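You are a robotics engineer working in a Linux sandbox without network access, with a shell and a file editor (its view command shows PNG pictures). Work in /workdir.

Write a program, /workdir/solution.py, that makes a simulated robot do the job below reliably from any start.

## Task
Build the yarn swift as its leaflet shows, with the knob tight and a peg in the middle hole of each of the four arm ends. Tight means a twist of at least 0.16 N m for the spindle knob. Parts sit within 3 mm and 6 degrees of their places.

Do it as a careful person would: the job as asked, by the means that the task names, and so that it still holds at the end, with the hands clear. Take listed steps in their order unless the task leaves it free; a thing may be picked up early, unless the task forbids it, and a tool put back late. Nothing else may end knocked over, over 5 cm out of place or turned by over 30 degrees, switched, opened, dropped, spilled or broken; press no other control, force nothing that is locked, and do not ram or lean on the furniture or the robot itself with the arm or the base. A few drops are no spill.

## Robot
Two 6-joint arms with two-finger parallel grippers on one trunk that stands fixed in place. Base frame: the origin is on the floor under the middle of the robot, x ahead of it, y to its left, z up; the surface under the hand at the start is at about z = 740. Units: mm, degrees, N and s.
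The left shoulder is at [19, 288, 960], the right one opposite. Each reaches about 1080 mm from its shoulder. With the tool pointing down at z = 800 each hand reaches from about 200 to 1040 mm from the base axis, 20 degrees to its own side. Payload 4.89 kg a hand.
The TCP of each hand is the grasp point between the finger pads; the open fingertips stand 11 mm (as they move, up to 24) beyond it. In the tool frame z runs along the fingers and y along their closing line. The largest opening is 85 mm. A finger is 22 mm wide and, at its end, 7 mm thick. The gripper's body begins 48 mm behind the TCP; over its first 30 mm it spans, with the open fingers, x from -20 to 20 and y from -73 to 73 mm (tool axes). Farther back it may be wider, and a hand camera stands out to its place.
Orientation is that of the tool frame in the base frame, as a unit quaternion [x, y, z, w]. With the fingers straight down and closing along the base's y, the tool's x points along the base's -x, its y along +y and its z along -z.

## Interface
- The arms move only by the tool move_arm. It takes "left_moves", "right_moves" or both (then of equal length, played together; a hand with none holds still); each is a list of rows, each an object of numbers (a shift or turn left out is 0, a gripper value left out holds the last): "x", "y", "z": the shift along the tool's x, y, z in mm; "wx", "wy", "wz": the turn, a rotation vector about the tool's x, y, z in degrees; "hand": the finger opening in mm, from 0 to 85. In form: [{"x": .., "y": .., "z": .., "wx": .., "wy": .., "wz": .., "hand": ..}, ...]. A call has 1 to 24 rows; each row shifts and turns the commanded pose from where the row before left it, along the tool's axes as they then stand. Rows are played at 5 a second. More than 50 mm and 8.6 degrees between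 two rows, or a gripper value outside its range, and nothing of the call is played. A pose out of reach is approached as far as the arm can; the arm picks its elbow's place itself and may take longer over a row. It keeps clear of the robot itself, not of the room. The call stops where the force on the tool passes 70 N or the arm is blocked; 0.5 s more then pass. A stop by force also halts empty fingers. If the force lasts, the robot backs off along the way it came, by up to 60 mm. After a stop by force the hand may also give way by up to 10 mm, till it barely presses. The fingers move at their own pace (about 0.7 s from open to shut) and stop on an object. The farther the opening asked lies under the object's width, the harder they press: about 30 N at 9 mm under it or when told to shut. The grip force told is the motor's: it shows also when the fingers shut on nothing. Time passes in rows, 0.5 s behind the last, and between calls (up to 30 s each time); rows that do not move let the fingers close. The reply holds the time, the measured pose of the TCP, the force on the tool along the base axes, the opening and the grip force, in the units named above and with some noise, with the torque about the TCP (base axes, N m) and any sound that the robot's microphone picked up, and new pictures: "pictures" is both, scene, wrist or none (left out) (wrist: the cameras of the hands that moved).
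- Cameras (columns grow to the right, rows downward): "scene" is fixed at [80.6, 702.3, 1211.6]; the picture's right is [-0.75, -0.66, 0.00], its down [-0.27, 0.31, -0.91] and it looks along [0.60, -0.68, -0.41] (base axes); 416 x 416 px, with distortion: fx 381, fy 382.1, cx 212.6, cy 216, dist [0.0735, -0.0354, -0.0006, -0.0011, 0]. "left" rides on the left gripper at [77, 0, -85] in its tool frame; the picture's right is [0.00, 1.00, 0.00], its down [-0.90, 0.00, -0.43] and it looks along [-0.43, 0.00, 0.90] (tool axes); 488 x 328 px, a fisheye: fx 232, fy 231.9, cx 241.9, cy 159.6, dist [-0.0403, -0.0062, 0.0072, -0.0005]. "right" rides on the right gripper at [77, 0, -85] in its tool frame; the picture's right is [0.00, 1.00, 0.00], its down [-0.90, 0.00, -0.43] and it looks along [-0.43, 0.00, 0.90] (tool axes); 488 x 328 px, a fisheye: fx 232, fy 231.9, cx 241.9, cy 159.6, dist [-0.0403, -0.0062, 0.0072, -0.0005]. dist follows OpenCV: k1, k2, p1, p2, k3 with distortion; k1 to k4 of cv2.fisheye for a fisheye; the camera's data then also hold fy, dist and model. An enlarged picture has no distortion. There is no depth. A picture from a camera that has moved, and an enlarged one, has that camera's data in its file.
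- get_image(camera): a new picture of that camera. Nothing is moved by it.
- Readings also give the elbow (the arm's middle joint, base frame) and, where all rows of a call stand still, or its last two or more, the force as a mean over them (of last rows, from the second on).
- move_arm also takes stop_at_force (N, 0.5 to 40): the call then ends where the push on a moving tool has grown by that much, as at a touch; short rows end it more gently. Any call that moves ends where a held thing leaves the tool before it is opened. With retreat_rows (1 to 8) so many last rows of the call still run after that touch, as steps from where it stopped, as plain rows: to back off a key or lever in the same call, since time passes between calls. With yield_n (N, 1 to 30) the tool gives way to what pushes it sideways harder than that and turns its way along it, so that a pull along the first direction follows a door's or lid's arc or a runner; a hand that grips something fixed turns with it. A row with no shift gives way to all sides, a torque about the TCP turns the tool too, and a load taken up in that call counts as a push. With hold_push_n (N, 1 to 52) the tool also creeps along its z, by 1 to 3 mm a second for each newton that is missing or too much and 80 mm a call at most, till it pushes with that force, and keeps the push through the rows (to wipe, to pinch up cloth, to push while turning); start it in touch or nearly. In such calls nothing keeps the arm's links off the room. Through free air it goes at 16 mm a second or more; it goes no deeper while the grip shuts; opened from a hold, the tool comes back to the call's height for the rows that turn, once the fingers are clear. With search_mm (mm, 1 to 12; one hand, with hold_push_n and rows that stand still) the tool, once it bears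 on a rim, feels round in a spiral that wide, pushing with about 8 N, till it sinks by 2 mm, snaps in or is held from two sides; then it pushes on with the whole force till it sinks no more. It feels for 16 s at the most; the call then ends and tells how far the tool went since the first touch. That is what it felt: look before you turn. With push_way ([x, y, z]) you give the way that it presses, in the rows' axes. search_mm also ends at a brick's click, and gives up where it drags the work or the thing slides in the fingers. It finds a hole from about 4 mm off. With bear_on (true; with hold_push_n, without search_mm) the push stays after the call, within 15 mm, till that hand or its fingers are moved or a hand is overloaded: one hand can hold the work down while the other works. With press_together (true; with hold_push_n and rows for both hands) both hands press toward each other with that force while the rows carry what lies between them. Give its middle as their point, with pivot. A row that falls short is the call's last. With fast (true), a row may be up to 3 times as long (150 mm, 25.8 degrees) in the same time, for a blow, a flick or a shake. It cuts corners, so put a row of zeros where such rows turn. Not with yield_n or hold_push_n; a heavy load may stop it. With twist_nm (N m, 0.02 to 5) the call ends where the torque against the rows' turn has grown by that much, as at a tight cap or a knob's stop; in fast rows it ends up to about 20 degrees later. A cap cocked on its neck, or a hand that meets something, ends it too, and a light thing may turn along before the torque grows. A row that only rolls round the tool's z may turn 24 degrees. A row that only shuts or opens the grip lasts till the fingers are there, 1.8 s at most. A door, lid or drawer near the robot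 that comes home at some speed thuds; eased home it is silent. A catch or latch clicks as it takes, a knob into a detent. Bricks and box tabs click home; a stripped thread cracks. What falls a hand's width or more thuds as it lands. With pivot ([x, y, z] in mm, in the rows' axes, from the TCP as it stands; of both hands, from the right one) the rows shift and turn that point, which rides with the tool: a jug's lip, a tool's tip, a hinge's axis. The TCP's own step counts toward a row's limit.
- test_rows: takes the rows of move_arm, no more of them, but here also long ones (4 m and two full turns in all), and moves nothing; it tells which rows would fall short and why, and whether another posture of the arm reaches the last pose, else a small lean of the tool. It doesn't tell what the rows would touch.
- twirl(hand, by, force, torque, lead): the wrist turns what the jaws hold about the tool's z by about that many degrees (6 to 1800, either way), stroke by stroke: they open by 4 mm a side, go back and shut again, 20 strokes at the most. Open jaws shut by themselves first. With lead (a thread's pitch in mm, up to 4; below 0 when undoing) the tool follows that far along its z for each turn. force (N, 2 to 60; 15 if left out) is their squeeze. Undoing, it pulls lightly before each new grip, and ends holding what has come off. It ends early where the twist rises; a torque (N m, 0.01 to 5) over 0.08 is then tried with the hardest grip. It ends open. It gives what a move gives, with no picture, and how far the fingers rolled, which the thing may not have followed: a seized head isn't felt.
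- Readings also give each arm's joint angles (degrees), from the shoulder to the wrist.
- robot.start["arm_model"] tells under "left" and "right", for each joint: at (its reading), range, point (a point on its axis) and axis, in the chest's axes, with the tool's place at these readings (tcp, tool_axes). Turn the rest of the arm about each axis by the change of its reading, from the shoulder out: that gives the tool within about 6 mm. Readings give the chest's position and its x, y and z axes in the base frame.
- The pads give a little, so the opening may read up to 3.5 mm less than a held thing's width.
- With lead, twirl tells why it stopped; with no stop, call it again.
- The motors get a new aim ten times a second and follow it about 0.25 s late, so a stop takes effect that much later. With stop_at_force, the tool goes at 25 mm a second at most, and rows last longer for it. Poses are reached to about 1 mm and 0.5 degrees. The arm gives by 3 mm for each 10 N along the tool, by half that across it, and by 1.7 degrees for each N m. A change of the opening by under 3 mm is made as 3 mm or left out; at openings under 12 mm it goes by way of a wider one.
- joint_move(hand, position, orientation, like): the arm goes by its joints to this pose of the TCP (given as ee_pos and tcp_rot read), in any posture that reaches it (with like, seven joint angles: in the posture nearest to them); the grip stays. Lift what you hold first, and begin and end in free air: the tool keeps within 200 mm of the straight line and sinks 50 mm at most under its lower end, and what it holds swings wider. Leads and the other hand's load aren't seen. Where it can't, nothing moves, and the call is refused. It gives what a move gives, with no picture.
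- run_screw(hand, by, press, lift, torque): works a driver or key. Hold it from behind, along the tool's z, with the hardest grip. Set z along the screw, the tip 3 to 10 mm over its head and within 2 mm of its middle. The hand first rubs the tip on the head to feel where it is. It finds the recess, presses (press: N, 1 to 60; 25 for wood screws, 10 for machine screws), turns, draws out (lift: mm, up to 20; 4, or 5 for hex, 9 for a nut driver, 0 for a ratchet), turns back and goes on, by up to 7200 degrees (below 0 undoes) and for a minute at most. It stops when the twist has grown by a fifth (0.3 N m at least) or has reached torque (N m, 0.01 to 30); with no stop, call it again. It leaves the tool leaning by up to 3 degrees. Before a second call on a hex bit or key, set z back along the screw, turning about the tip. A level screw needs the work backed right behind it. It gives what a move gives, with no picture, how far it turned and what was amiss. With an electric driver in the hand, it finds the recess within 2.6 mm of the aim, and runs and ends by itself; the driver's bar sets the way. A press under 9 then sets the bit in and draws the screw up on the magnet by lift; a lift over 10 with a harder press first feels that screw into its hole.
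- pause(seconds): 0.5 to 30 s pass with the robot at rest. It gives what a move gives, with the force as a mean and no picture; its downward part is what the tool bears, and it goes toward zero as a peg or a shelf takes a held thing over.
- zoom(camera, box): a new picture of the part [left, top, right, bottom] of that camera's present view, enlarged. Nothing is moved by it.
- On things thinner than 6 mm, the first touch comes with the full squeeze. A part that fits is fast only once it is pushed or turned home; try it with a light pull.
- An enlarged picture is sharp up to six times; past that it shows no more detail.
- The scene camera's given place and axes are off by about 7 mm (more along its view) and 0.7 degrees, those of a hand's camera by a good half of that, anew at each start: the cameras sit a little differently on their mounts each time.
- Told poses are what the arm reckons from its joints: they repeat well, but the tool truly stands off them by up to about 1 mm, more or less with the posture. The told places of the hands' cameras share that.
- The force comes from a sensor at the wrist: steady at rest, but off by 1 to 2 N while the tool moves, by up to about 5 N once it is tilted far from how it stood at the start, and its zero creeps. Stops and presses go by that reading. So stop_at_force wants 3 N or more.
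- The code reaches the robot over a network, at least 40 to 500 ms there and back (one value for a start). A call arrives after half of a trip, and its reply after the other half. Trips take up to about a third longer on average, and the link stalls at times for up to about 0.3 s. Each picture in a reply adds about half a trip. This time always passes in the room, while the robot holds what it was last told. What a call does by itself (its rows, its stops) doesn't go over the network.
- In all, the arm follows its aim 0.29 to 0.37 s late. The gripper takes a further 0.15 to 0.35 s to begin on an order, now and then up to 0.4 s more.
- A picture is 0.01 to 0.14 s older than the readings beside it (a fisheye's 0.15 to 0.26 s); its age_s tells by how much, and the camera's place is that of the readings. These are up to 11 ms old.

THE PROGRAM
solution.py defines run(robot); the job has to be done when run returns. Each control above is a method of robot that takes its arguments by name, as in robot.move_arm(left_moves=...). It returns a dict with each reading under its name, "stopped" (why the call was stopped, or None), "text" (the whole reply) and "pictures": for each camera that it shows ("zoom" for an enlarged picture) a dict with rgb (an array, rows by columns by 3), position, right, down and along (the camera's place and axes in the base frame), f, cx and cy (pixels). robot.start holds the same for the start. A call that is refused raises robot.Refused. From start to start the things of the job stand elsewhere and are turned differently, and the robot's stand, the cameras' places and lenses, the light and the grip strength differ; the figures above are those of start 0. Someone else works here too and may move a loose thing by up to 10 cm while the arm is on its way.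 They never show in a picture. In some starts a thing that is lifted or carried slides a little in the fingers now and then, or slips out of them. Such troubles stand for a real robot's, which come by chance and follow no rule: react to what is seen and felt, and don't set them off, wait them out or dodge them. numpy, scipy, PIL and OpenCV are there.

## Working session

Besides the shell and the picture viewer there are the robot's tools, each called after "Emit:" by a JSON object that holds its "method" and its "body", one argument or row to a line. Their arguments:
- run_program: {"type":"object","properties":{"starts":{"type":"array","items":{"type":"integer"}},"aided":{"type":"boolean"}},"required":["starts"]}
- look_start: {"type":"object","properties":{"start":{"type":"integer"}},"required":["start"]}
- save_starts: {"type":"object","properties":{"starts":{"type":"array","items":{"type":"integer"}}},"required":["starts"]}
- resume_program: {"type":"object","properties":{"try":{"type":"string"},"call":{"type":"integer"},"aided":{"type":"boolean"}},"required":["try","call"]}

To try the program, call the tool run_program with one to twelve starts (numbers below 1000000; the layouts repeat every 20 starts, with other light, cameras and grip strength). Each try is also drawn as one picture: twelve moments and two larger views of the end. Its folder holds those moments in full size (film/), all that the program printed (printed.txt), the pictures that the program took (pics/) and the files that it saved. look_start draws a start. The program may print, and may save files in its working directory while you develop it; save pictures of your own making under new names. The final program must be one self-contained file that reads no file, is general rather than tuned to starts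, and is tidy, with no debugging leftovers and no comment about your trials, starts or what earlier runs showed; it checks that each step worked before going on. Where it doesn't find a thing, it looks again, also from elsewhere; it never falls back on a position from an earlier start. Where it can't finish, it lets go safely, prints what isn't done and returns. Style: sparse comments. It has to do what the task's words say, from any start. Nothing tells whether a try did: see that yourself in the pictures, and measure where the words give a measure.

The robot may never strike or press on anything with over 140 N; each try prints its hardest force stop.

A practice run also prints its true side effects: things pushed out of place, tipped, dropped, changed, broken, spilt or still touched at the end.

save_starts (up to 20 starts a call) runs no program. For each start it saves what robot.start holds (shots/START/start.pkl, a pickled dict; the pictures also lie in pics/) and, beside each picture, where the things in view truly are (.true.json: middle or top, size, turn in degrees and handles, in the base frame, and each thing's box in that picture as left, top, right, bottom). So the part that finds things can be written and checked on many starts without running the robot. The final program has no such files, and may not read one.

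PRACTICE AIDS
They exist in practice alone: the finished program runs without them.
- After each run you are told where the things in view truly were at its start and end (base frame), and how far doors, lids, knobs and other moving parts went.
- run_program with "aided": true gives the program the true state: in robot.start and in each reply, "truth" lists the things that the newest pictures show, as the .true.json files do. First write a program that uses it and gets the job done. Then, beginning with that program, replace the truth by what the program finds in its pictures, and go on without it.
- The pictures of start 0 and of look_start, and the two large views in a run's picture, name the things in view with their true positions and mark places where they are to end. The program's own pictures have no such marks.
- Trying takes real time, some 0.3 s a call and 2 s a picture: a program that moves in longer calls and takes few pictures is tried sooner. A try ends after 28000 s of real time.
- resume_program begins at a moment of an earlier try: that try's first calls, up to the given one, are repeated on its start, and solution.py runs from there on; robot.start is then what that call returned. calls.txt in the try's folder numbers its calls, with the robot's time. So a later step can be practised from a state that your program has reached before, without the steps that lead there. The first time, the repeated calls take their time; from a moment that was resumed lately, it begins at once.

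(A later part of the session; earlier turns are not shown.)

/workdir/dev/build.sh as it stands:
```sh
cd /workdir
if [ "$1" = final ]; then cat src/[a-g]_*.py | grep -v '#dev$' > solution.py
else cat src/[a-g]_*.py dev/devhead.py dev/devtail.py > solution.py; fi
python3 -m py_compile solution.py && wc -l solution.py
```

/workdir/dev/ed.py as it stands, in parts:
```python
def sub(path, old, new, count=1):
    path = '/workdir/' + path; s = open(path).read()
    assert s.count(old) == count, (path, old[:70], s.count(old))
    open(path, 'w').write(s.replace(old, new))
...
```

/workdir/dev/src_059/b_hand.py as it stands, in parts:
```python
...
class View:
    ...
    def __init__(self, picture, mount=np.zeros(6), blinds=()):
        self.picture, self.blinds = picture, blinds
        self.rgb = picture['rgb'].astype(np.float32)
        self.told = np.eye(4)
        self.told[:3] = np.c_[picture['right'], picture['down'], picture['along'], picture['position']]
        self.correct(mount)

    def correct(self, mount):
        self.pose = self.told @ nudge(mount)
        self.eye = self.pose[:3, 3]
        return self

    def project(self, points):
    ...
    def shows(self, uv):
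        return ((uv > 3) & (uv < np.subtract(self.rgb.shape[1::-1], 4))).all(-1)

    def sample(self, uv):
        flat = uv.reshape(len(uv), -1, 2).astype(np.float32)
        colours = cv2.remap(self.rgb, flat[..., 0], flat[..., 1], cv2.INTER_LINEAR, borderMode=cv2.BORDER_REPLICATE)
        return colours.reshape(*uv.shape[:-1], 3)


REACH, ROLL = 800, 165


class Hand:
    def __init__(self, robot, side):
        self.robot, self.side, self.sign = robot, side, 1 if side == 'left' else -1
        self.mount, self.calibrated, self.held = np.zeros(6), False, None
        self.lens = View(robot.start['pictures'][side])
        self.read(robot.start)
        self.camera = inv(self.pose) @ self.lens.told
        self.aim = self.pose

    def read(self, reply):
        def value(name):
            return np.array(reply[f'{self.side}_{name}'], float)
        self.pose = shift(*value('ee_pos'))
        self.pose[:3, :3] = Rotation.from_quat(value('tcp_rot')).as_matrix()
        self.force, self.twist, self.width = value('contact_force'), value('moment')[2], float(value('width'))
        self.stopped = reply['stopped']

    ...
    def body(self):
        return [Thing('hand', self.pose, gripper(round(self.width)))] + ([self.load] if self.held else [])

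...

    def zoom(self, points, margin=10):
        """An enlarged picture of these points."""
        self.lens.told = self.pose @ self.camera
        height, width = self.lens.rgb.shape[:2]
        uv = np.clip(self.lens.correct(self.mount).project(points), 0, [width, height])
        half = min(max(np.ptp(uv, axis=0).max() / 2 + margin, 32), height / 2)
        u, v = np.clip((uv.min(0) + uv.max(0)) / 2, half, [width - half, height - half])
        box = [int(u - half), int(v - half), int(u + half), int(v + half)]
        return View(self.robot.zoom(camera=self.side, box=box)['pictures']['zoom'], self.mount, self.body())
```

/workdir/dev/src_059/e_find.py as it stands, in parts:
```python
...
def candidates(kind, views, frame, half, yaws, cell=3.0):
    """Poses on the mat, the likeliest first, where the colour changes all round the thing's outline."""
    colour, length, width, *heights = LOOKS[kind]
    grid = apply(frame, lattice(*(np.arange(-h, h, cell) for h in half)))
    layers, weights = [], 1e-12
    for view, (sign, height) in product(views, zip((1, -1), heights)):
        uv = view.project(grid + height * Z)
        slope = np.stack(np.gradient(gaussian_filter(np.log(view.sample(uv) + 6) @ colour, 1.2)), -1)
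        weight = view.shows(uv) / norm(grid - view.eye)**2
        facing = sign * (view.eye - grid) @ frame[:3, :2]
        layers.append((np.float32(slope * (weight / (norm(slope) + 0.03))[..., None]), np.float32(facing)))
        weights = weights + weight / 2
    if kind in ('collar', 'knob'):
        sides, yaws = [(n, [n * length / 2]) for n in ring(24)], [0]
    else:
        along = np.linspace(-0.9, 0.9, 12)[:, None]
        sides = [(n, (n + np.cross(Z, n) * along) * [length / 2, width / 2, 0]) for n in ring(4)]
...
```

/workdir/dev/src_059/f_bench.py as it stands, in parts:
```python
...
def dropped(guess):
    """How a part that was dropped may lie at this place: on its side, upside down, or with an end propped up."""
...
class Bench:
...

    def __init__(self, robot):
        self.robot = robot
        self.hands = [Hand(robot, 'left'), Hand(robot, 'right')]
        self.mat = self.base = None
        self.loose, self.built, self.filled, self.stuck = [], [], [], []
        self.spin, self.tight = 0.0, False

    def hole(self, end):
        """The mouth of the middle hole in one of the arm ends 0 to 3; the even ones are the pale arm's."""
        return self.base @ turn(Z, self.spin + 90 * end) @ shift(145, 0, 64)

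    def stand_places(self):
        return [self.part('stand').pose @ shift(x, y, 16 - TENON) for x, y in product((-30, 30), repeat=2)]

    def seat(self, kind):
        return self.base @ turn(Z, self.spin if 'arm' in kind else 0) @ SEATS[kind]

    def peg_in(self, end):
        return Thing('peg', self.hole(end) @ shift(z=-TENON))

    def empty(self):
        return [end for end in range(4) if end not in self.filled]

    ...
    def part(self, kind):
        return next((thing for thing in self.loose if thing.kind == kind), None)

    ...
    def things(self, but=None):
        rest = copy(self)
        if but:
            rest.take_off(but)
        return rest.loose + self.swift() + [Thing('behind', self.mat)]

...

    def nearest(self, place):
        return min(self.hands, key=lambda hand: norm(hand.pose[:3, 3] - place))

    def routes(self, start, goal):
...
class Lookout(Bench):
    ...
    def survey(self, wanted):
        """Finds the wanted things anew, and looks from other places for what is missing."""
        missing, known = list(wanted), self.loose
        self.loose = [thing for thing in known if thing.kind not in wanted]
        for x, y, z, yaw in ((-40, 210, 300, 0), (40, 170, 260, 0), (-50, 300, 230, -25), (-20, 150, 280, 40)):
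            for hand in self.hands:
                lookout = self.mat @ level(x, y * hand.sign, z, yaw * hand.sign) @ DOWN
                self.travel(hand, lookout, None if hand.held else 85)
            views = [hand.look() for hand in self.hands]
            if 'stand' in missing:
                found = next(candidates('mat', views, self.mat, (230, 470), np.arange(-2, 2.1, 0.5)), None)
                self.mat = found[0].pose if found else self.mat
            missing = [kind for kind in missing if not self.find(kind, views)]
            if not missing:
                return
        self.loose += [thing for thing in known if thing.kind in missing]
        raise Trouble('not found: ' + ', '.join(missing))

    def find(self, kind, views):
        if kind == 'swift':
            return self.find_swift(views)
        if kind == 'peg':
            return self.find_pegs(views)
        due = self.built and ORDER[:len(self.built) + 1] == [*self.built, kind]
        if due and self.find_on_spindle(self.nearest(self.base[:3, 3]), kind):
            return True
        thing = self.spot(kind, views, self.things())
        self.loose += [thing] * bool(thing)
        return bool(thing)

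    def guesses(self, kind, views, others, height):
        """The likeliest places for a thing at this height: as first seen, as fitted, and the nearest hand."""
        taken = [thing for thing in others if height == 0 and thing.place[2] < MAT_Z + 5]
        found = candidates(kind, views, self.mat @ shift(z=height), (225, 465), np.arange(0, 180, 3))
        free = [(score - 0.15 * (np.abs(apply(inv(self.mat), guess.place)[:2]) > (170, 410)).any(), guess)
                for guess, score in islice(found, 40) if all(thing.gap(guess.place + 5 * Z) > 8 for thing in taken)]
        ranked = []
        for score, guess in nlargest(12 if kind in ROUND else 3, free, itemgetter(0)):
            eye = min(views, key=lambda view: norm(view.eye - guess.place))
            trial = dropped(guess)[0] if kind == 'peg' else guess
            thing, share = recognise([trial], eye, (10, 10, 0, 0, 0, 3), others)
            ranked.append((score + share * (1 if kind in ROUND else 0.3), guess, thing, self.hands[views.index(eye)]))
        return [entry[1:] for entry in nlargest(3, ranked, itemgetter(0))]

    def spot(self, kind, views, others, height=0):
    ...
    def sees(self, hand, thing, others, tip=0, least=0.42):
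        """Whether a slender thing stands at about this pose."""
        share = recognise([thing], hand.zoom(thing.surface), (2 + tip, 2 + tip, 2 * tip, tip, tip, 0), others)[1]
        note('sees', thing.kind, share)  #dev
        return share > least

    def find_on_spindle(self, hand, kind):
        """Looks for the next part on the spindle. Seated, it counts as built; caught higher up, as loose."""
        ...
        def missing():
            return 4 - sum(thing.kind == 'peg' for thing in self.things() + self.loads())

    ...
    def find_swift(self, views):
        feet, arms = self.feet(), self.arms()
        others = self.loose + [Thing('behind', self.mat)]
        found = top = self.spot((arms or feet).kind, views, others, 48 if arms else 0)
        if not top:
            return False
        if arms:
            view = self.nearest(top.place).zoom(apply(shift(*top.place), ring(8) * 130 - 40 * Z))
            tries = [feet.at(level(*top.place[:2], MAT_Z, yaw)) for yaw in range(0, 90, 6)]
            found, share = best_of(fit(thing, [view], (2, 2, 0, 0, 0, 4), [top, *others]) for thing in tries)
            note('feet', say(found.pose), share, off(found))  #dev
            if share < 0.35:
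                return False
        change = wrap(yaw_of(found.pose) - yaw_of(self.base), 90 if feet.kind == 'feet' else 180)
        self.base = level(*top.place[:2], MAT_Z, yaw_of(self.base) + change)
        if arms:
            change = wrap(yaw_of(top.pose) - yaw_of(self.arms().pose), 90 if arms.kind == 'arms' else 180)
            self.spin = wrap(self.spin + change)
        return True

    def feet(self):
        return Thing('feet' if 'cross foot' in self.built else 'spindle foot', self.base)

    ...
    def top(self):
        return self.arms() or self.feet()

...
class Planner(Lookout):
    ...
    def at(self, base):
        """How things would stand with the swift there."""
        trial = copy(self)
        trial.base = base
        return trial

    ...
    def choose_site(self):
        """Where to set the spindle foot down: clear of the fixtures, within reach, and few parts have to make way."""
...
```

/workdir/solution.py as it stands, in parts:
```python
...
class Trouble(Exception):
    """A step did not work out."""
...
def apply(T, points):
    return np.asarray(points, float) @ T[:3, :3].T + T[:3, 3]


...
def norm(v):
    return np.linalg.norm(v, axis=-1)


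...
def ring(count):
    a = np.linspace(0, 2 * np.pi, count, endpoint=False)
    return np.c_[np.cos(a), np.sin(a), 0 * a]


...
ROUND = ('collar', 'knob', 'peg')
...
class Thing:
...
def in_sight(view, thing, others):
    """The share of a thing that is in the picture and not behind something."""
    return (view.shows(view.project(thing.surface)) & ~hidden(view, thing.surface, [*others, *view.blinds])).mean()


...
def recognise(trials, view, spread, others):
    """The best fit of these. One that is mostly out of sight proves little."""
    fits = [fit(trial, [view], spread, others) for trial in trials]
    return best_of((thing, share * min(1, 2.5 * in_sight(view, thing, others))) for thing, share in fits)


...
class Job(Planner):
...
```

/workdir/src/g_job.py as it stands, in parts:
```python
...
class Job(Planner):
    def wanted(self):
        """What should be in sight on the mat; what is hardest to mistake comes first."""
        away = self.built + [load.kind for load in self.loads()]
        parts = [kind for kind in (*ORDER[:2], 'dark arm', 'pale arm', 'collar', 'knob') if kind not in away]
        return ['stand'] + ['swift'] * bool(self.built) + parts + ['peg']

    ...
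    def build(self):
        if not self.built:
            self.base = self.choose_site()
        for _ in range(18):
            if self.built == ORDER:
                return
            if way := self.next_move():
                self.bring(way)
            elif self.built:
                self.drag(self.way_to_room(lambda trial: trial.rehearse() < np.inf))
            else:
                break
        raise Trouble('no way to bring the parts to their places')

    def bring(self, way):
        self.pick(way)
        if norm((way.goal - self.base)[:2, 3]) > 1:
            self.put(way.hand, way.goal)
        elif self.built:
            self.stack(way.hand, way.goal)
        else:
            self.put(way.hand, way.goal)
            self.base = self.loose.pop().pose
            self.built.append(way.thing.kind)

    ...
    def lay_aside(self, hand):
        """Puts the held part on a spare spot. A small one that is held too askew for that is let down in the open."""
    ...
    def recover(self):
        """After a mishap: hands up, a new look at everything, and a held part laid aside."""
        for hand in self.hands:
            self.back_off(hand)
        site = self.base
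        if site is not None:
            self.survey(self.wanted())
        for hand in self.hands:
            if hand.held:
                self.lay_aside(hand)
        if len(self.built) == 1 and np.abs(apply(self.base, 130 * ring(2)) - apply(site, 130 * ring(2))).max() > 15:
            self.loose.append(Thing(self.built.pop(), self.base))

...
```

View /tmp/b.png

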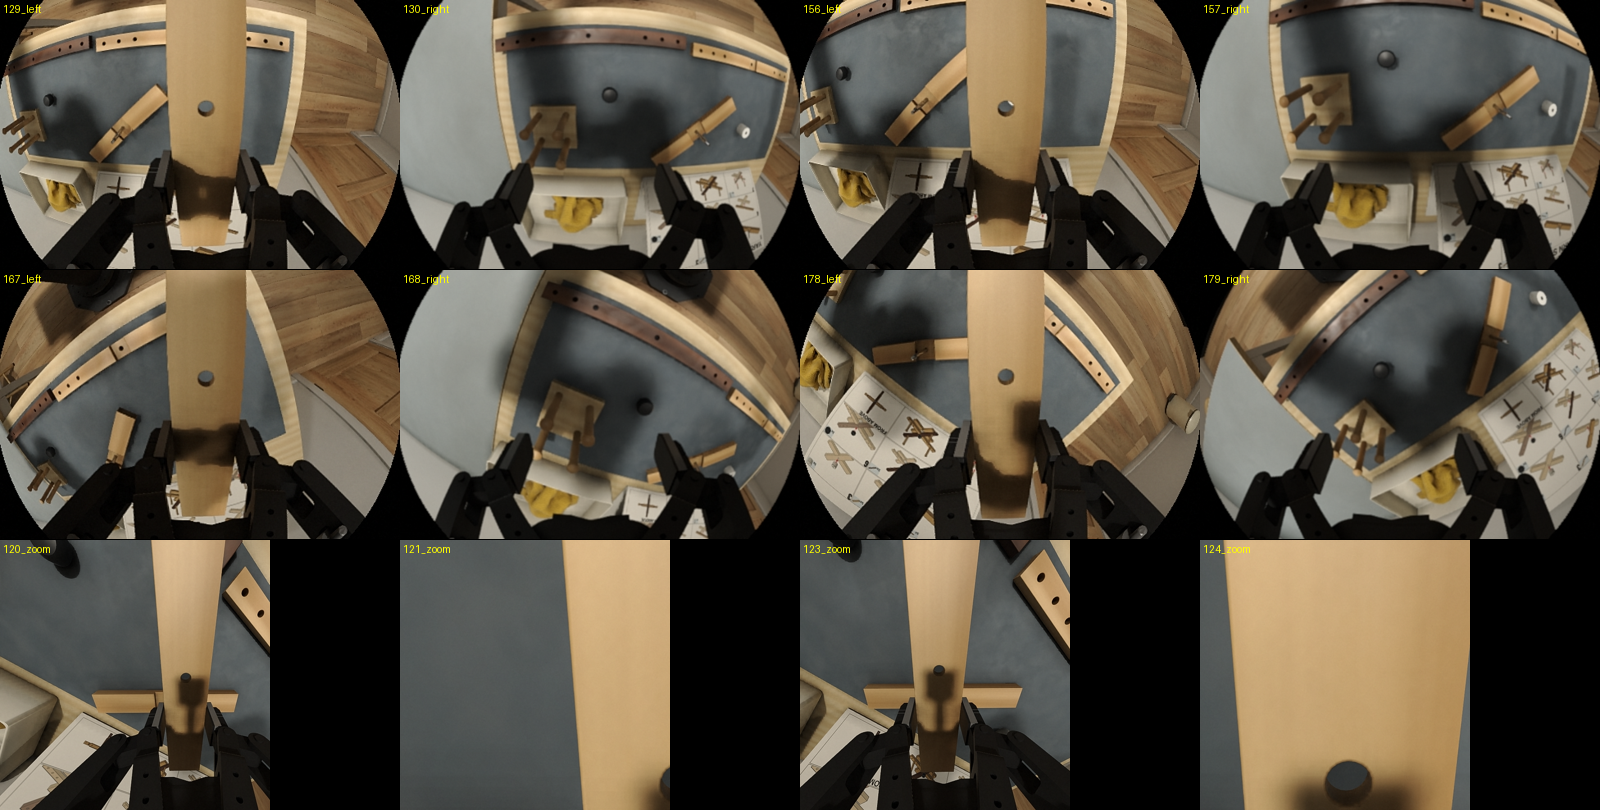

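```bash
cd /workdir && cat src/a_base.py src/c_shapes.py
```

```text
"""Builds the yarn swift: feet, collar, arms, knob and four pegs. Lengths in mm, angles in degrees."""
from collections import Counter, namedtuple
from contextlib import suppress
from copy import copy
from functools import cache, cached_property
from heapq import nlargest
from itertools import islice, product
from operator import itemgetter

import cv2
import numpy as np
from scipy.linalg import eigvalsh
from scipy.ndimage import gaussian_filter, gaussian_filter1d
from scipy.optimize import least_squares
from scipy.spatial.transform import Rotation

Y, Z = np.eye(3)[1:]
MAT_Z = 751.0


class Trouble(Exception):
    """A step did not work out."""


# ---------------------------------------------------------------- poses (4 x 4 matrices)

def shift(x=0.0, y=0.0, z=0.0):
    T = np.eye(4)
    T[:3, 3] = x, y, z
    return T


def turn(axis, angle, about=(0, 0, 0)):
    T = np.eye(4)
    T[:3, :3] = Rotation.from_rotvec(np.asarray(axis, float) * angle, degrees=True).as_matrix()
    T[:3, 3] = about - T[:3, :3] @ about
    return T


def level(x, y, z, yaw=0.0):
    return shift(x, y, z) @ turn(Z, yaw)


def nudge(d):
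    return shift(*d[:3]) @ turn(d[3:], 1.0)


def inv(T):
    return np.linalg.inv(T)


def apply(T, points):
    return np.asarray(points, float) @ T[:3, :3].T + T[:3, 3]


def rotvec(T):
    return Rotation.from_matrix(T[:3, :3]).as_rotvec(degrees=True)


def yaw_of(T):
    return np.degrees(np.arctan2(T[1, 0], T[0, 0]))


def lean_of(T):
    return np.degrees(np.arccos(np.clip(T[2, 2], -1, 1)))


def wrap(angle, period=360):
    return (angle + period / 2) % period - period / 2


def norm(v):
    return np.linalg.norm(v, axis=-1)


def unit(v):
    return v / np.maximum(norm(v), 1e-9)[..., None]


def ring(count):
    a = np.linspace(0, 2 * np.pi, count, endpoint=False)
    return np.c_[np.cos(a), np.sin(a), 0 * a]


def lattice(xs, ys):
    return np.stack(np.meshgrid(xs, ys, [0.0], indexing='ij'), -1)[:, :, 0]


DOWN = turn(Y, 180)


# ---------------------------------------------------------------- shapes (origin at the bottom middle, x along a bar)

FAR = 30.0


def stroke(a, b, piece=16.0):
    """A straight edge, cut into pieces of five points."""
    count = int(np.ceil(norm(np.subtract(b, a)) / piece))
    along = (np.arange(count)[:, None] + np.linspace(0.15, 0.85, 5)) / count
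    return a + along[..., None] * np.subtract(b, a)


def circle(x, z, radius):
    count = 12 if radius < 10 else 20
    return ring(5 * count).reshape(count, 5, 3) * radius + [x, 0, z]


def corner_gap(a, b):
    return np.sqrt(np.maximum(a, 0)**2 + np.maximum(b, 0)**2) + np.minimum(np.maximum(a, b), 0)


class Shape:
    """Solids for clearance and sight lines, and edges to look for in pictures."""

    def __init__(self, solids, edges=(), profile=(), underside=()):
        self.solids = np.array(solids, float)
        self.edges, self.profile, self.underside = list(edges), profile, underside
        self.low = (self.solids[:, :3] - self.solids[:, 3:6]).min(0)
        self.high = (self.solids[:, :3] + self.solids[:, 3:6]).max(0)

    def gap(self, x, y, z):
        """Signed distance of each point, up to FAR."""
        (x0, y0, z0), (x1, y1, z1) = self.low - FAR, self.high + FAR
        near = (x > x0) & (x < x1) & (y > y0) & (y < y1) & (z > z0) & (z < z1)
        x, y, z, least = x[near], y[near], z[near], FAR
        for mx, my, mz, hx, hy, hz, corner in self.solids:
            side = corner_gap(np.abs(x - mx) - hx + corner, np.abs(y - my) - hy + corner) - corner
            least = np.minimum(least, corner_gap(side, np.abs(z - mz) - hz))
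        gap = np.full(near.shape, FAR)
        gap[near] = least
        return gap

    def outline(self, eye):
        edges = self.edges + list(self.underside) * int(eye[2] < norm(eye[:2]) / 3)
        toward = unit(eye * [1, 1, 0])
        for (r0, z0), (r1, z1) in zip(self.profile, self.profile[1:]):
            cos = (r0 + (r1 - r0) * (eye[2] - z0) / (z1 - z0 + 1e-9)) / max(norm(eye[:2]), 1e-9)
            for sign in (-1, 1) if abs(cos) < 0.9 and z1 - z0 > 3 else ():
                d = cos * toward + sign * np.sqrt(1 - cos**2) * np.cross(Z, toward)
                edges.append(stroke(r0 * d + z0 * Z, r1 * d + z1 * Z, 8.0))
        return np.concatenate(edges) if edges else np.zeros((0, 5, 3))

    @cached_property
    def surface(self):
        points = []
        for *middle, hx, hy, hz, corner in self.solids:
            x, y, z = (np.linspace(-h, h, int(h / 7) + 2) for h in (hx, hy, hz))
            if corner:
                points += [middle + p * corner + h * Z for p in ring(12 if corner < 20 else 20) for h in z]
            else:
                points += [np.add(middle, p) for p in product(x, y, z) if (np.abs(p) == (hx, hy, hz)).any()]
        return np.array(points)


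def block(x0, x1, y0, y1, z0, z1):
    return [(x0 + x1) / 2, (y0 + y1) / 2, (z0 + z1) / 2, (x1 - x0) / 2, (y1 - y0) / 2, (z1 - z0) / 2, 0]


def rod(radius, z0, z1):
    return [0, 0, (z0 + z1) / 2, radius, radius, (z1 - z0) / 2, radius]


def rods(profile):
    return [rod(min(r0, r1), z0, z1) for (r0, z0), (r1, z1) in zip(profile, profile[1:]) if z1 > z0]


def prism(section, width):
    """Edges of a body with this section in x and z."""
    edges = []
    for (x0, z0), (x1, z1) in zip(section, section[1:] + section[:1]):
        edges.append(stroke((x0, -width / 2, z0), (x0, width / 2, z0)))
        edges += [stroke((x0, y, z0), (x1, y, z1)) for y in (-width / 2, width / 2) if z0 == z1]
    return edges


def bar(length, width, height, notch_up, holes, post=()):
    a, b, mid = length / 2, width / 2, height / 2
    flat, cut = (0, height) if notch_up else (height, 0)
    n = b + 0.2
    section = [(-a, flat), (a, flat), (a, cut), (n, cut), (n, mid), (-n, mid), (-n, cut), (-a, cut)]
    solids = [block(-a, -n, -b, b, 0, height), block(n, a, -b, b, 0, height), block(-a, a, -b, b, *sorted((flat, mid)))]
    rims = [circle(x, mid if notch_up and x == 0 else height, HOLE) for x in holes]
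    return Shape(solids + rods(post), prism(section, width) + rims, post)


def turned(profile, rims=(), rims_below=()):
    return Shape(rods(profile), [circle(0, z, r) for r, z in rims], profile, [circle(0, z, r) for r, z in rims_below])


def crossed(a, b):
    """Two bars as one shape, the second along y."""
    solids, edges = b.solids[:, [1, 0, 2, 4, 3, 5, 6]], [edge[..., [1, 0, 2]] for edge in b.edges]
    return Shape([*a.solids, *solids], a.edges + edges, a.profile)


HOLE, TENON, TIP = 4.25, 14, 78
ARM_HOLES = (-180, -145, -110, 0, 110, 145, 180)
SPINDLE = [(4, 9), (4, 65), (3, 65), (3, 78)]
SHAPES = {
    'spindle foot': bar(260, 40, 18, True, (), SPINDLE),
    'cross foot': bar(260, 40, 18, False, (0,)),
    'collar': turned([(16, 0), (16, 30)], [(16, 0.3), (15.8, 30), (4.15, 30)]),
    'pale arm': bar(400, 30, 16, True, ARM_HOLES),
    'dark arm': bar(400, 30, 16, False, ARM_HOLES),
    'knob': turned([(9, 0), (10, 4), (15.5, 8), (16, 21), (13, 26)], [(13, 26)], [(3.2, 0), (9, 0), (15.5, 8)]),
    'peg': turned([(4, 0), (4, 14), (7.5, 14), (7.5, 102), (9.5, 107), (9.5, 111), (6, 115)],
                  [(4, 1), (7.5, 14), (9.5, 111)]),
    'spindle': turned(SPINDLE),
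    'hole': Shape([block(-9, 9, -9, 9, -9, 0)], [circle(0, 0, HOLE)]),
    'stand': Shape([block(-50, 50, -50, 50, 0, 16)], prism([(-50, 0), (50, 0), (50, 16), (-50, 16)], 100)),
    # the room behind the mat, where the leaflet leans
    'behind': Shape([block(x, 600, -600, 600, -20, z) for x, z in ((214, 67), (270, 150), (325, 260))]),
}
SHAPES['feet'] = crossed(SHAPES['spindle foot'], SHAPES['cross foot'])
SHAPES['arms'] = crossed(SHAPES['dark arm'], SHAPES['pale arm'])
ROUND = ('collar', 'knob', 'peg')
WIDTHS = {'spindle foot': 8, 'cross foot': 40, 'collar': 32, 'pale arm': 30, 'dark arm': 30, 'knob': 32, 'peg': 16}

# the parts in the leaflet's order, each at its place on the spindle foot
SEATS = {'spindle foot': shift(), 'cross foot': turn(Z, 90), 'collar': shift(z=18), 'pale arm': shift(z=48),
         'dark arm': level(0, 0, 48, 90), 'knob': shift(z=66)}
ORDER = list(SEATS)


class Thing:
    def __init__(self, kind, pose, shape=None):
        self.kind, self.pose, self.shape = kind, pose, shape or SHAPES.get(kind)
        self.place = pose[:3, 3]
        self.upright = kind in ROUND and lean_of(pose) < 45
        self.fallen = kind in ROUND and not self.upright
        self.axes = pose
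        if self.fallen:
            self.axes = level(*apply(pose, self.shape.high * Z / 2), np.degrees(np.arctan2(pose[1, 2], pose[0, 2])))

    @property
    def surface(self):
        return apply(self.pose, self.shape.surface)

    def at(self, pose):
        return Thing(self.kind, pose, self.shape)

    def play(self, mm, height=0):
        """The spread for a fit, if it may have slid by so much. A long part may lie propped up on something, too."""
        if self.kind in ROUND:
            tip = mm * (self.fallen and self.kind == 'peg')
            return mm, mm, height + tip, 0, tip, self.fallen * 60 * mm / self.shape.high[2]
        tip = mm / 2 * (self.place[2] > MAT_Z + 1)
        return mm, mm, height + tip, tip, tip, mm / 3

    def gap(self, points):
        return self.shape.gap(*np.moveaxis(apply(inv(self.pose), points), -1, 0))


def clearance(points, poses, things):
    """For each pose, the least gap between these points, carried along with it, and the things."""
    poses, gaps = np.reshape(poses, (-1, 4, 4)), np.full(np.shape(poses)[:-2], FAR)
    columns, radius = np.c_[points, np.ones(len(points))].T, norm(points).max()
    for thing in things:
        local = inv(thing.pose) @ poses
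        near = norm(local[:, :3, 3] - np.clip(local[:, :3, 3], thing.shape.low, thing.shape.high)) < radius + FAR
        found = thing.shape.gap(*(local[near, axis] @ columns for axis in range(3))).min(1)
        gaps.flat[near] = np.minimum(gaps.flat[near], found)
    return gaps


@cache
def gripper(opening):
    """The hand with its camera, in the tool frame."""
    w = opening / 2
    tip = 24 - 13 * (opening / 85)**3
    solids = [block(-20, 20, -62 - opening / 8, 62 + opening / 8, -100, -48), rod(40, -160, -86),
              rod(50, -290, -200), block(-57, 102, -19, 19, -120, -74)]
    for sign in (-1, 1):
        solids += [block(-11, 11, *sorted((sign * w, sign * (w + 11))), tip - 30, tip),
                   block(-15, 15, *sorted((sign * w, sign * (w + 26))), tip - 48, tip - 30),
                   block(-19, 19, *sorted((sign * (w + 2), sign * (w / 2 + 50))), -48, tip - 48)]
    return Shape(solids)
```

```bash
cd /workdir && sed -n 306,316p src/f_bench.py; cat dev/devhead.py dev/devtail.py; cat dev/ed.py; cat dev/lib.py; cat dev/sabotage.py
```

```text
        def missing():
            return 4 - sum(thing.kind == 'peg' for thing in self.things() + self.loads())

        if not self.part('stand'):
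            return False
        self.loose = [thing for thing in self.loose if thing.kind != 'peg']
        hand = self.nearest(self.part('stand').place)
        for pose in sorted(self.stand_places(), key=lambda T: norm((T - hand.pose @ hand.camera)[:3, 3])):
            if missing() and self.sees(hand, Thing('peg', pose), self.things()):
                self.loose.append(Thing('peg', pose))
        for end in self.empty() if 'knob' in self.built else ():
import pickle, time, sys
np.set_printoptions(precision=2, suppress=True, linewidth=200)
DEV = dict(clock=0, truth=None, t0=time.time(), log=[])
NAMES = {'spindle foot':'spindle foot','cross foot':'cross foot','bearing collar':'collar','pale swift arm':'pale arm','dark swift arm':'dark arm','spindle knob':'knob','swift peg':'peg'}
def say(T): return np.r_[T[:3,3], yaw_of(T), lean_of(T)]
def note(*a):
    line = '%4.0f ' % DEV['clock'] + ' '.join('%.2f' % x if isinstance(x, (float, np.floating)) else str(x) for x in a)
    DEV['log'].append(line)
    if DEV.get('loud'): print(line)
def off(thing):
    kind = {'feet': 'spindle foot', 'arms': 'dark arm'}.get(thing.kind, thing.kind)
    ts = [t for t in DEV['truth'] or () if NAMES.get(t['name']) == kind]
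    if not ts: return ''
    mid = apply(thing.pose, [0, 0, SHAPES[kind].high[2] / 2])
    t = min(ts, key=lambda t: norm(mid - t['centre']))
    return 'OFF %s %.0f tilt %s' % (np.round(mid - t['centre'], 1), 0 if kind in ROUND else wrap(yaw_of(thing.pose) - t['yaw'], 180), t['tilt'])


_fit, _run = fit, run
FITS, PICS, SNAPS = [], [], []
def pack(t): return (t.kind, t.pose, None if t.kind != 'hand' else [k for k in range(87) if gripper(k) is t.shape][0])
def fit(thing, views, spread, others=(), axes=None):
    out = _fit(thing, views, spread, others, axes)
    FITS.append(dict(clock=DEV['clock'], thing=pack(thing), spread=spread, others=[pack(t) for t in others], axes=axes, out=out[0].pose, share=out[1],
                     views=[(v.picture['n'], v.pose, [pack(t) for t in v.blinds]) for v in views], truth=DEV['truth']))
    return out
class Tap:
    def __init__(s, robot): s.r, s.Refused = robot, robot.Refused; s.start = s.see(robot.start); DEV['calls'] = 0
    def see(s, r):
        DEV['calls'] = DEV.get('calls', 0) + 1
        DEV['clock'] = r.get('clock') or DEV['clock']
        if r.get('truth'): DEV['truth'] = r['truth']
        for p in (r.get('pictures') or {}).values():
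            p['n'] = len(PICS); PICS.append({**p, 'clock': DEV['clock'], 'rgb': cv2.imencode('.jpg', p['rgb'], [1, 97])[1]})
        for l in r['text'].split('\n'):
            if any(w in l for w in ('thud', 'crack', 'click', 'short', 'limit', 'felt', 'search', 'sank')): note('   TEXT', l[:200])
        return r
    def __getattr__(s, name): return lambda **k: s.see(getattr(s.r, name)(**k))
def snap(name):
    old = getattr(Job, name)
    def new(self, *a):
        SNAPS.append(dict(name=name, call=DEV['calls'], clock=DEV['clock'], args=[x.side if isinstance(x, Hand) else None if isinstance(x, Way) else x for x in a],
                          job={**{k: copy(getattr(self, k)) for k in ('mat', 'base', 'built', 'filled', 'spin')}, 'loose': [pack(t) for t in self.loose]},
                          hands=[(h.mount, h.held and pack(h.held), h.aim, h.camera) for h in self.hands]))
        note('--', name, a[0].thing.kind if a and isinstance(a[0], Way) else '', 'call', DEV['calls'])
        return old(self, *a)
    new.__name__ = name
    setattr(Job, name, new)
for name in ('pick', 'stack', 'lower', 'tighten', 'set_pegs', 'set_peg', 'turn_arms', 'recover'): snap(name)
def restore(robot, s):
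    start = robot.pause(seconds=.5)
    start['pictures'] = {side: robot.get_image(camera=side)['pictures'][side] for side in ('left', 'right')}
    robot.start = start
    job = Job(robot); job.__dict__.update(s['job']); job.loose = [Thing(k, T) for k, T, _ in job.loose]
    for h, (mount, held, aim, camera) in zip(job.hands, s['hands']): h.calibrated = True; h.mount, h.held, h.aim, h.camera = mount, held and Thing(*held[:2]), aim, camera
    args = [job.hands[a == 'right'] if isinstance(a, str) else a for a in s['args']]
    return job, args
def onward(job, tight=False):
    job.tight = tight; job.work([job.build] + [job.tighten] * (not tight) + [job.set_pegs]); print('left', job.undone())
RESUME = None
def run(robot):
    import traceback
    try:
        RESUME(*restore(Tap(robot), STATE)) if RESUME else _run(Tap(robot))
    except Exception:
        DEV['log'].append(traceback.format_exc()); print(traceback.format_exc()[-600:])
    finally:
        print('clock %.0f real %.0f' % (DEV['clock'], time.time() - DEV['t0']))
        open('notes.txt', 'w').write('\n'.join(DEV['log']) + '\n')
        pickle.dump(dict(fits=FITS, pics=PICS), open('log.pkl', 'wb')); pickle.dump(SNAPS, open('snaps.pkl', 'wb'))
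def sub(path, old, new, count=1):
    path = '/workdir/' + path; s = open(path).read()
    assert s.count(old) == count, (path, old[:70], s.count(old))
    open(path, 'w').write(s.replace(old, new))
def block(path, start, end, new):
    path = '/workdir/' + path; s = open(path).read()
    assert s.count(start) == 1, (path, start, s.count(start))
    i = s.index(start); j = s.index(end, i + 1) if end else len(s)
    open(path, 'w').write(s[:i] + new + s[j:])
import glob, pickle, sys
for f in sorted(glob.glob('/workdir/src/[a-g]_*.py')): exec(compile(open(f).read(), f, 'exec'))
exec(open('/workdir/dev/devhead.py').read())
DEV['loud'] = True
sys.path.insert(0, '/workdir/dev')
from mosaic import mosaic
def load(run): return pickle.load(open(glob.glob(f'/workdir/runs/{run}/log.pkl')[0], 'rb'))
def show(ims, names=None, cols=4, size=488, out='/workdir/m.png'):
    ims = [np.ascontiguousarray(np.clip(i, 0, 255).astype(np.uint8)[:, :, ::-1]) for i in ims]
    cv2.imwrite(out, mosaic(ims, names or ['']*len(ims), cols, size))
def true_pose(truth, n, k=0):
    t = [t for t in truth if t['name'] == n][k]
    return level(*t['centre'], t['yaw'])
def draw(view, things, others=(), up=1):
    im = cv2.resize(view.rgb, None, fx=up, fy=up, interpolation=cv2.INTER_CUBIC) if up != 1 else view.rgb.copy()
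    im = 255*(np.clip(im, 0, 255)/255)**.75
    for t in things:
        P = apply(t.pose, t.shape.outline(apply(inv(t.pose), view.eye)))
        ok = ~hidden(view, P[:,2], [t, *others, *view.blinds])
        for u, v in view.project(P[ok][:, ::2].reshape(-1,3)):
            u, v = int(round((u+.5)*up-.5)), int(round((v+.5)*up-.5))
            if 0 <= v < im.shape[0] and 0 <= u < im.shape[1]: im[v, u] = (0,255,0)
    return im
def true_things(truth):
    return [Thing(NAMES[t['name']], level(*t['centre'][:2], t['foot_top_z'][0], t['yaw'])) for t in truth if t['name'] in NAMES]
def unpack(t): return Thing(t[0], t[1], gripper(t[2]) if t[0] == 'hand' else None)
def view_of(log, v):
    p = dict(log['pics'][v[0]]); p['rgb'] = cv2.imdecode(p['rgb'], 1)
    out = View(p, blinds=[unpack(t) for t in v[2]]); out.pose = v[1]; out.eye = v[1][:3, 3]
    return out
def case(log, f): return unpack(f['thing']), [view_of(log, v) for v in f['views']], f['spread'], [unpack(t) for t in f['others']], f['axes']
def marks(view, thing, others=(), up=1):
    "matched pieces green, unmatched red"
    im = cv2.resize(view.rgb, None, fx=up, fy=up, interpolation=cv2.INTER_CUBIC) if up != 1 else view.rgb.copy()
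    im = 255*(np.clip(im, 0, 255)/255)**.75
    P = apply(thing.pose, thing.shape.outline(apply(inv(thing.pose), view.eye))); uv = view.project(P)
    ok = view.shows(uv).all(1) & (norm(uv[:, 4] - uv[:, 0]) > 1); ok[ok] = ~hidden(view, P[ok, 2], [thing, *others, *view.blinds])
    if not ok.any(): return im
    r, m, p = edge_responses(view, thing, others, np.zeros(6), thing.pose)
    _, good = fine_step(r, m, p, np.zeros(6), np.zeros(6))
    for piece, g in zip(uv[ok], good):
        for u, v in piece:
            u, v = int(round((u+.5)*up-.5)), int(round((v+.5)*up-.5))
            if 0 <= v < im.shape[0] and 0 <= u < im.shape[1]: im[v, u] = (0,255,0) if g else (255,0,0)
    return im
def overlays(specs, cols=4, size=400):
    ims, names = [], []
    for run, kind, clock in specs:
        log = load(run)
        f = [f for f in log['fits'] if f['thing'][0] == kind and abs(f['clock'] - clock) < 0.8][0]
        t, vs, sp, o, ax = case(log, f)
        for v in vs: ims.append(marks(v, t.at(f['out']), o)); names.append('%s %s %d %.2f' % (run[9:], kind, clock, f['share']))
    show(ims, names, cols, size)
def snaps(run): return pickle.load(open(glob.glob(f'/workdir/runs/{run}/snaps.pkl')[0], 'rb'))
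def raw_view(log, n, mount):
    p = dict(log['pics'][n]); p['rgb'] = cv2.imdecode(p['rgb'], 1)
    return View(p, mount)
def surveys(run, log=None):
    "pairs of survey views with the job's state before and the truth"
    log, sn = log or load(run), snaps(run)
    ps = log['pics']
    for a, b in zip(ps[3:], ps[4:]):
        if a.get('model') == b.get('model') == 'fisheye' and abs(a['clock'] - b['clock']) < 2:
            s = ([s for s in sn if s['clock'] <= a['clock']] or sn[:1])[-1]
            tr = ([f for f in log['fits'] if f['clock'] >= a['clock'] - 1 and f['truth']] or [None])[0]
            cal = a['clock'] > 50
            yield a['clock'], [raw_view(log, p['n'], h[0] * cal) for p, h in zip((a, b), s['hands'])], s, tr and tr['truth']


# test rig: lets chosen parts go shortly after they were lifted
PLAN = None
_send, _pick = Hand.send, Job.pick
def pick(self, way):
    global PLAN
    if PLAN is None:
        rnd = np.random.default_rng(int(self.robot.start['pictures']['scene']['rgb'].astype(np.int64).sum()) + SALT)
        PLAN = dict(rnd=rnd, drops=Counter(DROPS(rnd)), skip={'peg': int(rnd.integers(4))}, armed=False)
    PLAN['armed'] = False
    _pick(self, way)
    kind = way.thing.kind
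    if PLAN['skip'].get(kind):
        PLAN['skip'][kind] -= 1
    elif PLAN['drops'][kind]:
        PLAN['drops'][kind] -= 1
        PLAN['armed'] = True
def send(self, rows, **options):
    if PLAN and PLAN['armed'] and self.held:
        PLAN['armed'] = False
        kind, self.held = self.held.kind, None
        k = min(int(PLAN['rnd'].integers(LATE)), len(rows) - 1)
        if k == 0: rows = [{}, {}] + rows[:2]; rows[0] = {'hand': WIDTHS[kind] + 12.}
        else: rows = rows[:k + 3]; rows[k - 1] = {**rows[k - 1], 'hand': WIDTHS[kind] + 12.}
        _send(self, rows); self.aim = self.pose
        _send(self, [{'hand': max(WIDTHS[kind] - 12., 0.)}])
        r = self.robot.get_image(camera=self.side)
        note('SABOTAGE', kind, k, [(t['centre'], t['tilt']) for t in DEV['truth'] or () if NAMES.get(t['name']) == kind])
        raise Trouble(f'the {kind} slipped out of the fingers')
    return _send(self, rows, **options)
Hand.send, Job.pick = send, pick
```

```bash
cd /workdir && cat > /tmp/e.py <<'E'
exec(open('/workdir/dev/ed.py').read())
B, F, G = 'src/b_hand.py', 'src/f_bench.py', 'src/g_job.py'
sub(B, '''    def sample(self, uv):
        flat = uv.reshape(len(uv), -1, 2).astype(np.float32)
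        colours = cv2.remap(self.rgb, flat[..., 0], flat[..., 1], cv2.INTER_LINEAR, borderMode=cv2.BORDER_REPLICATE)
        return colours.reshape(*uv.shape[:-1], 3)
''', '''    def sample(self, uv):
        flat = uv.reshape(len(uv), -1, 2).astype(np.float32)
        colours = cv2.remap(self.rgb, flat[..., 0], flat[..., 1], cv2.INTER_LINEAR, borderMode=cv2.BORDER_REPLICATE)
        return colours.reshape(*uv.shape[:-1], 3)

    def behind_load(self, uv):
        cover = copy(self)
        cover.rgb = np.zeros_like(self.rgb)
        for load in self.blinds[1:]:
            cv2.fillConvexPoly(cover.rgb, cv2.convexHull(np.int32(self.project(load.surface))), 1)
        return cover.sample(uv)[..., 0] > 0
''')
sub(B, '''    def zoom(self, points, margin=10):
        """An enlarged picture of these points."""
        self.lens.told = self.pose @ self.camera
        height, width = self.lens.rgb.shape[:2]
        uv = np.clip(self.lens.correct(self.mount).project(points), 0, [width, height])
''', '''    def outlook(self):
        """The camera as it stands now, without a new picture."""
        self.lens.told, self.lens.blinds = self.pose @ self.camera, self.body()
        return self.lens.correct(self.mount)

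    def zoom(self, points, margin=10):
        """An enlarged picture of these points."""
        height, width = self.lens.rgb.shape[:2]
        uv = np.clip(self.outlook().project(points), 0, [width, height])
''')
sub('src/e_find.py', "weight = view.shows(uv) / norm", "weight = (view.shows(uv) & ~view.behind_load(uv)) / norm")
sub(F, '''    def nearest(self, place):
        return min(self.hands, key=lambda hand: norm(hand.pose[:3, 3] - place))
''', '''    def watcher(self, thing):
        """The hand with the better view of a thing: the nearer one, unless its fingers or its load are in the way."""
        def merit(view):
            return (0.05 + in_sight(view, thing, []))**2 / norm(view.eye - thing.place)**1.5
        return max(self.hands, key=lambda hand: merit(hand.outlook()))
''')
sub(F, "self.find_on_spindle(self.nearest(self.base[:3, 3]), kind)", "self.find_on_spindle(self.watcher(Thing(kind, self.seat(kind))), kind)")
sub(F, '''"""The likeliest places for a thing at this height: as first seen, as fitted, and the nearest hand."""''',
       '''"""The likeliest places for a thing at this height: as first seen, as fitted, and the hand to look again."""''')
sub(F, '''            eye = min(views, key=lambda view: norm(view.eye - guess.place))
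            trial = dropped(guess)[0] if kind == 'peg' else guess
            thing, share = recognise([trial], eye, (10, 10, 0, 0, 0, 3), others)
            ranked.append((score + share * (1 if kind in ROUND else 0.3), guess, thing, self.hands[views.index(eye)]))
''', '''            trial = dropped(guess)[0] if kind == 'peg' else guess
            hand = self.watcher(trial)
            thing, share = recognise([trial], views[self.hands.index(hand)], (10, 10, 0, 0, 0, 3), others)
            ranked.append((score + share * (1 if kind in ROUND else 0.3), guess, thing, hand))
''')
sub(F, '''        hand = self.nearest(self.part('stand').place)
        for pose in sorted(self.stand_places(), key=lambda T: norm((T - hand.pose @ hand.camera)[:3, 3])):
            if missing() and self.sees(hand, Thing('peg', pose), self.things()):
                self.loose.append(Thing('peg', pose))
        for end in self.empty() if 'knob' in self.built else ():
            if missing() and self.sees(self.nearest(self.hole(end)[:3, 3]), self.peg_in(end), self.things(), 3, 0.6):
''', '''        pegs = [Thing('peg', pose) for pose in self.stand_places()]
        for peg in sorted(pegs, key=lambda peg: norm(self.watcher(peg).outlook().eye - peg.place)):
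            if missing() and self.sees(self.watcher(peg), peg, self.things()):
                self.loose.append(peg)
        for end in self.empty() if 'knob' in self.built else ():
            if missing() and self.sees(self.watcher(self.peg_in(end)), self.peg_in(end), self.things(), 3, 0.6):
''')
sub(F, "view = self.nearest(top.place).zoom(", "view = self.watcher(top).zoom(")
sub(F, '''        self.mat = self.base = None
''', '''        self.mat = self.base = self.site = None
''')
sub(F, '''        self.spin, self.tight = 0.0, False
''', '''        self.spin, self.tight = 0.0, False
        self.random, self.variety = np.random.default_rng(0), 0
''')
sub(F, '''    def __init__(self, robot):
        super().__init__(robot)
        self.random, self.variety = np.random.default_rng(0), 0

''', '')
sub(F, '''        for x, y, z, yaw in ((-40, 210, 300, 0), (40, 170, 260, 0), (-50, 300, 230, -25), (-20, 150, 280, 40)):
''', '''        lookouts = (-40, 210, 300, 0), (40, 170, 260, 0), (-50, 300, 230, -25), (-20, 150, 280, 40)
        for x, y, z, yaw in lookouts + self.random.uniform((-15, 0, -8, -12), (5, 25, 8, 12), (4, 4)) * self.variety:
''')
sub(G, "            self.base = self.choose_site()\n", "            self.base = self.site = self.choose_site()\n")
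sub(G, '''        site = self.base
        if site is not None:
            self.survey(self.wanted())
        for hand in self.hands:
            if hand.held:
                self.lay_aside(hand)
        if len(self.built) == 1 and np.abs(apply(self.base, 130 * ring(2)) - apply(site, 130 * ring(2))).max() > 15:
''', '''        try:
            if self.site is not None:
                self.survey(self.wanted())
        finally:
            # also when something was not found: the load may hide it
            for hand in self.hands:
                if hand.held:
                    self.lay_aside(hand)
        if len(self.built) == 1 and norm(((self.base - self.site) @ [[130, -130], [0, 0], [0, 0], [1, 1]]).T).max() > 15:
''')
E
python3 /tmp/e.py && grep -n "nearest(" src/*.py; sed -i "s/for k in ('mat', 'base', 'built', 'filled', 'spin')/for k in ('mat', 'base', 'site', 'built', 'filled', 'spin')/" dev/devtail.py; sh dev/build.sh final; python3 dev/undef.py; awk 'length>120' solution.py
```

```text
1636 solution.py
undefined set()
attrs set()
unused {'_', 'run', '__init__'}
        if len(self.built) == 1 and norm(((self.base - self.site) @ [[130, -130], [0, 0], [0, 0], [1, 1]]).T).max() > 15:
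```

```bash
cd /workdir && cat > /tmp/e.py <<'E'
exec(open('/workdir/dev/ed.py').read())
B, F, G = 'src/b_hand.py', 'src/f_bench.py', 'src/g_job.py'
sub(G, "            self.base = self.site = self.choose_site()\n", "            self.base = self.choose_site()\n")
sub(G, "self.base = self.loose.pop().pose", "self.base = self.site = self.loose.pop().pose")
sub(G, "            if self.site is not None:", "            if self.base is not None:")
sub(G, "norm(((self.base - self.site) @ [[130, -130], [0, 0], [0, 0], [1, 1]]).T).max() > 15:", "norm(self.feet().surface - self.feet().at(self.site).surface).max() > 15:")
E
python3 /tmp/e.py; sh dev/build.sh final; python3 dev/undef.py; awk 'length>120' solution.py
cat > /tmp/t.py <<'E'
exec(open('/workdir/dev/lib.py').read())
import time, json
from PIL import Image
print(open('/workdir/runs/060_start166/pics/129_left.json').read()[:600])
E
python3 /tmp/t.py
```

```text
1636 solution.py
undefined set()
attrs set()
unused {'_', 'run', '__init__'}
{"position": [539.8, 262.9, 1135.9], "right": [-0.017, 0.9999, 0.0064], "down": [0.9032, 0.0126, 0.429], "along": [0.4289, 0.013, -0.9033], "f": 232.0, "cx": 241.9, "cy": 159.6, "fy": 231.9, "dist": [-0.0403, -0.0062, 0.0072, -0.0005], "model": "fisheye", "age_s": 0.18}
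```

```bash
cd /workdir && cat > dev/alarm.py <<'E'


# test rig: a false alarm while a part is held over its place
ALARMS = None
_measure, _survey = Job.measure_load, Job.survey
def measure_load(self, hand):
    global ALARMS
    seen = _measure(self, hand)
    if ALARMS is None:
        ALARMS = Counter(['spindle foot', 'cross foot', 'collar', 'pale arm', 'dark arm', 'knob', 'peg'])
    kind = hand.held.kind
    if ALARMS[kind] and (kind != 'peg' or len(self.filled) == 2):
        ALARMS[kind] -= 1
        raise Trouble(f'false alarm with the {kind}')
    return seen
Job.measure_load = measure_load
E
sh dev/build.sh; cat dev/alarm.py >> solution.py; python3 -m py_compile solution.py
```

```text
1735 solution.py
```

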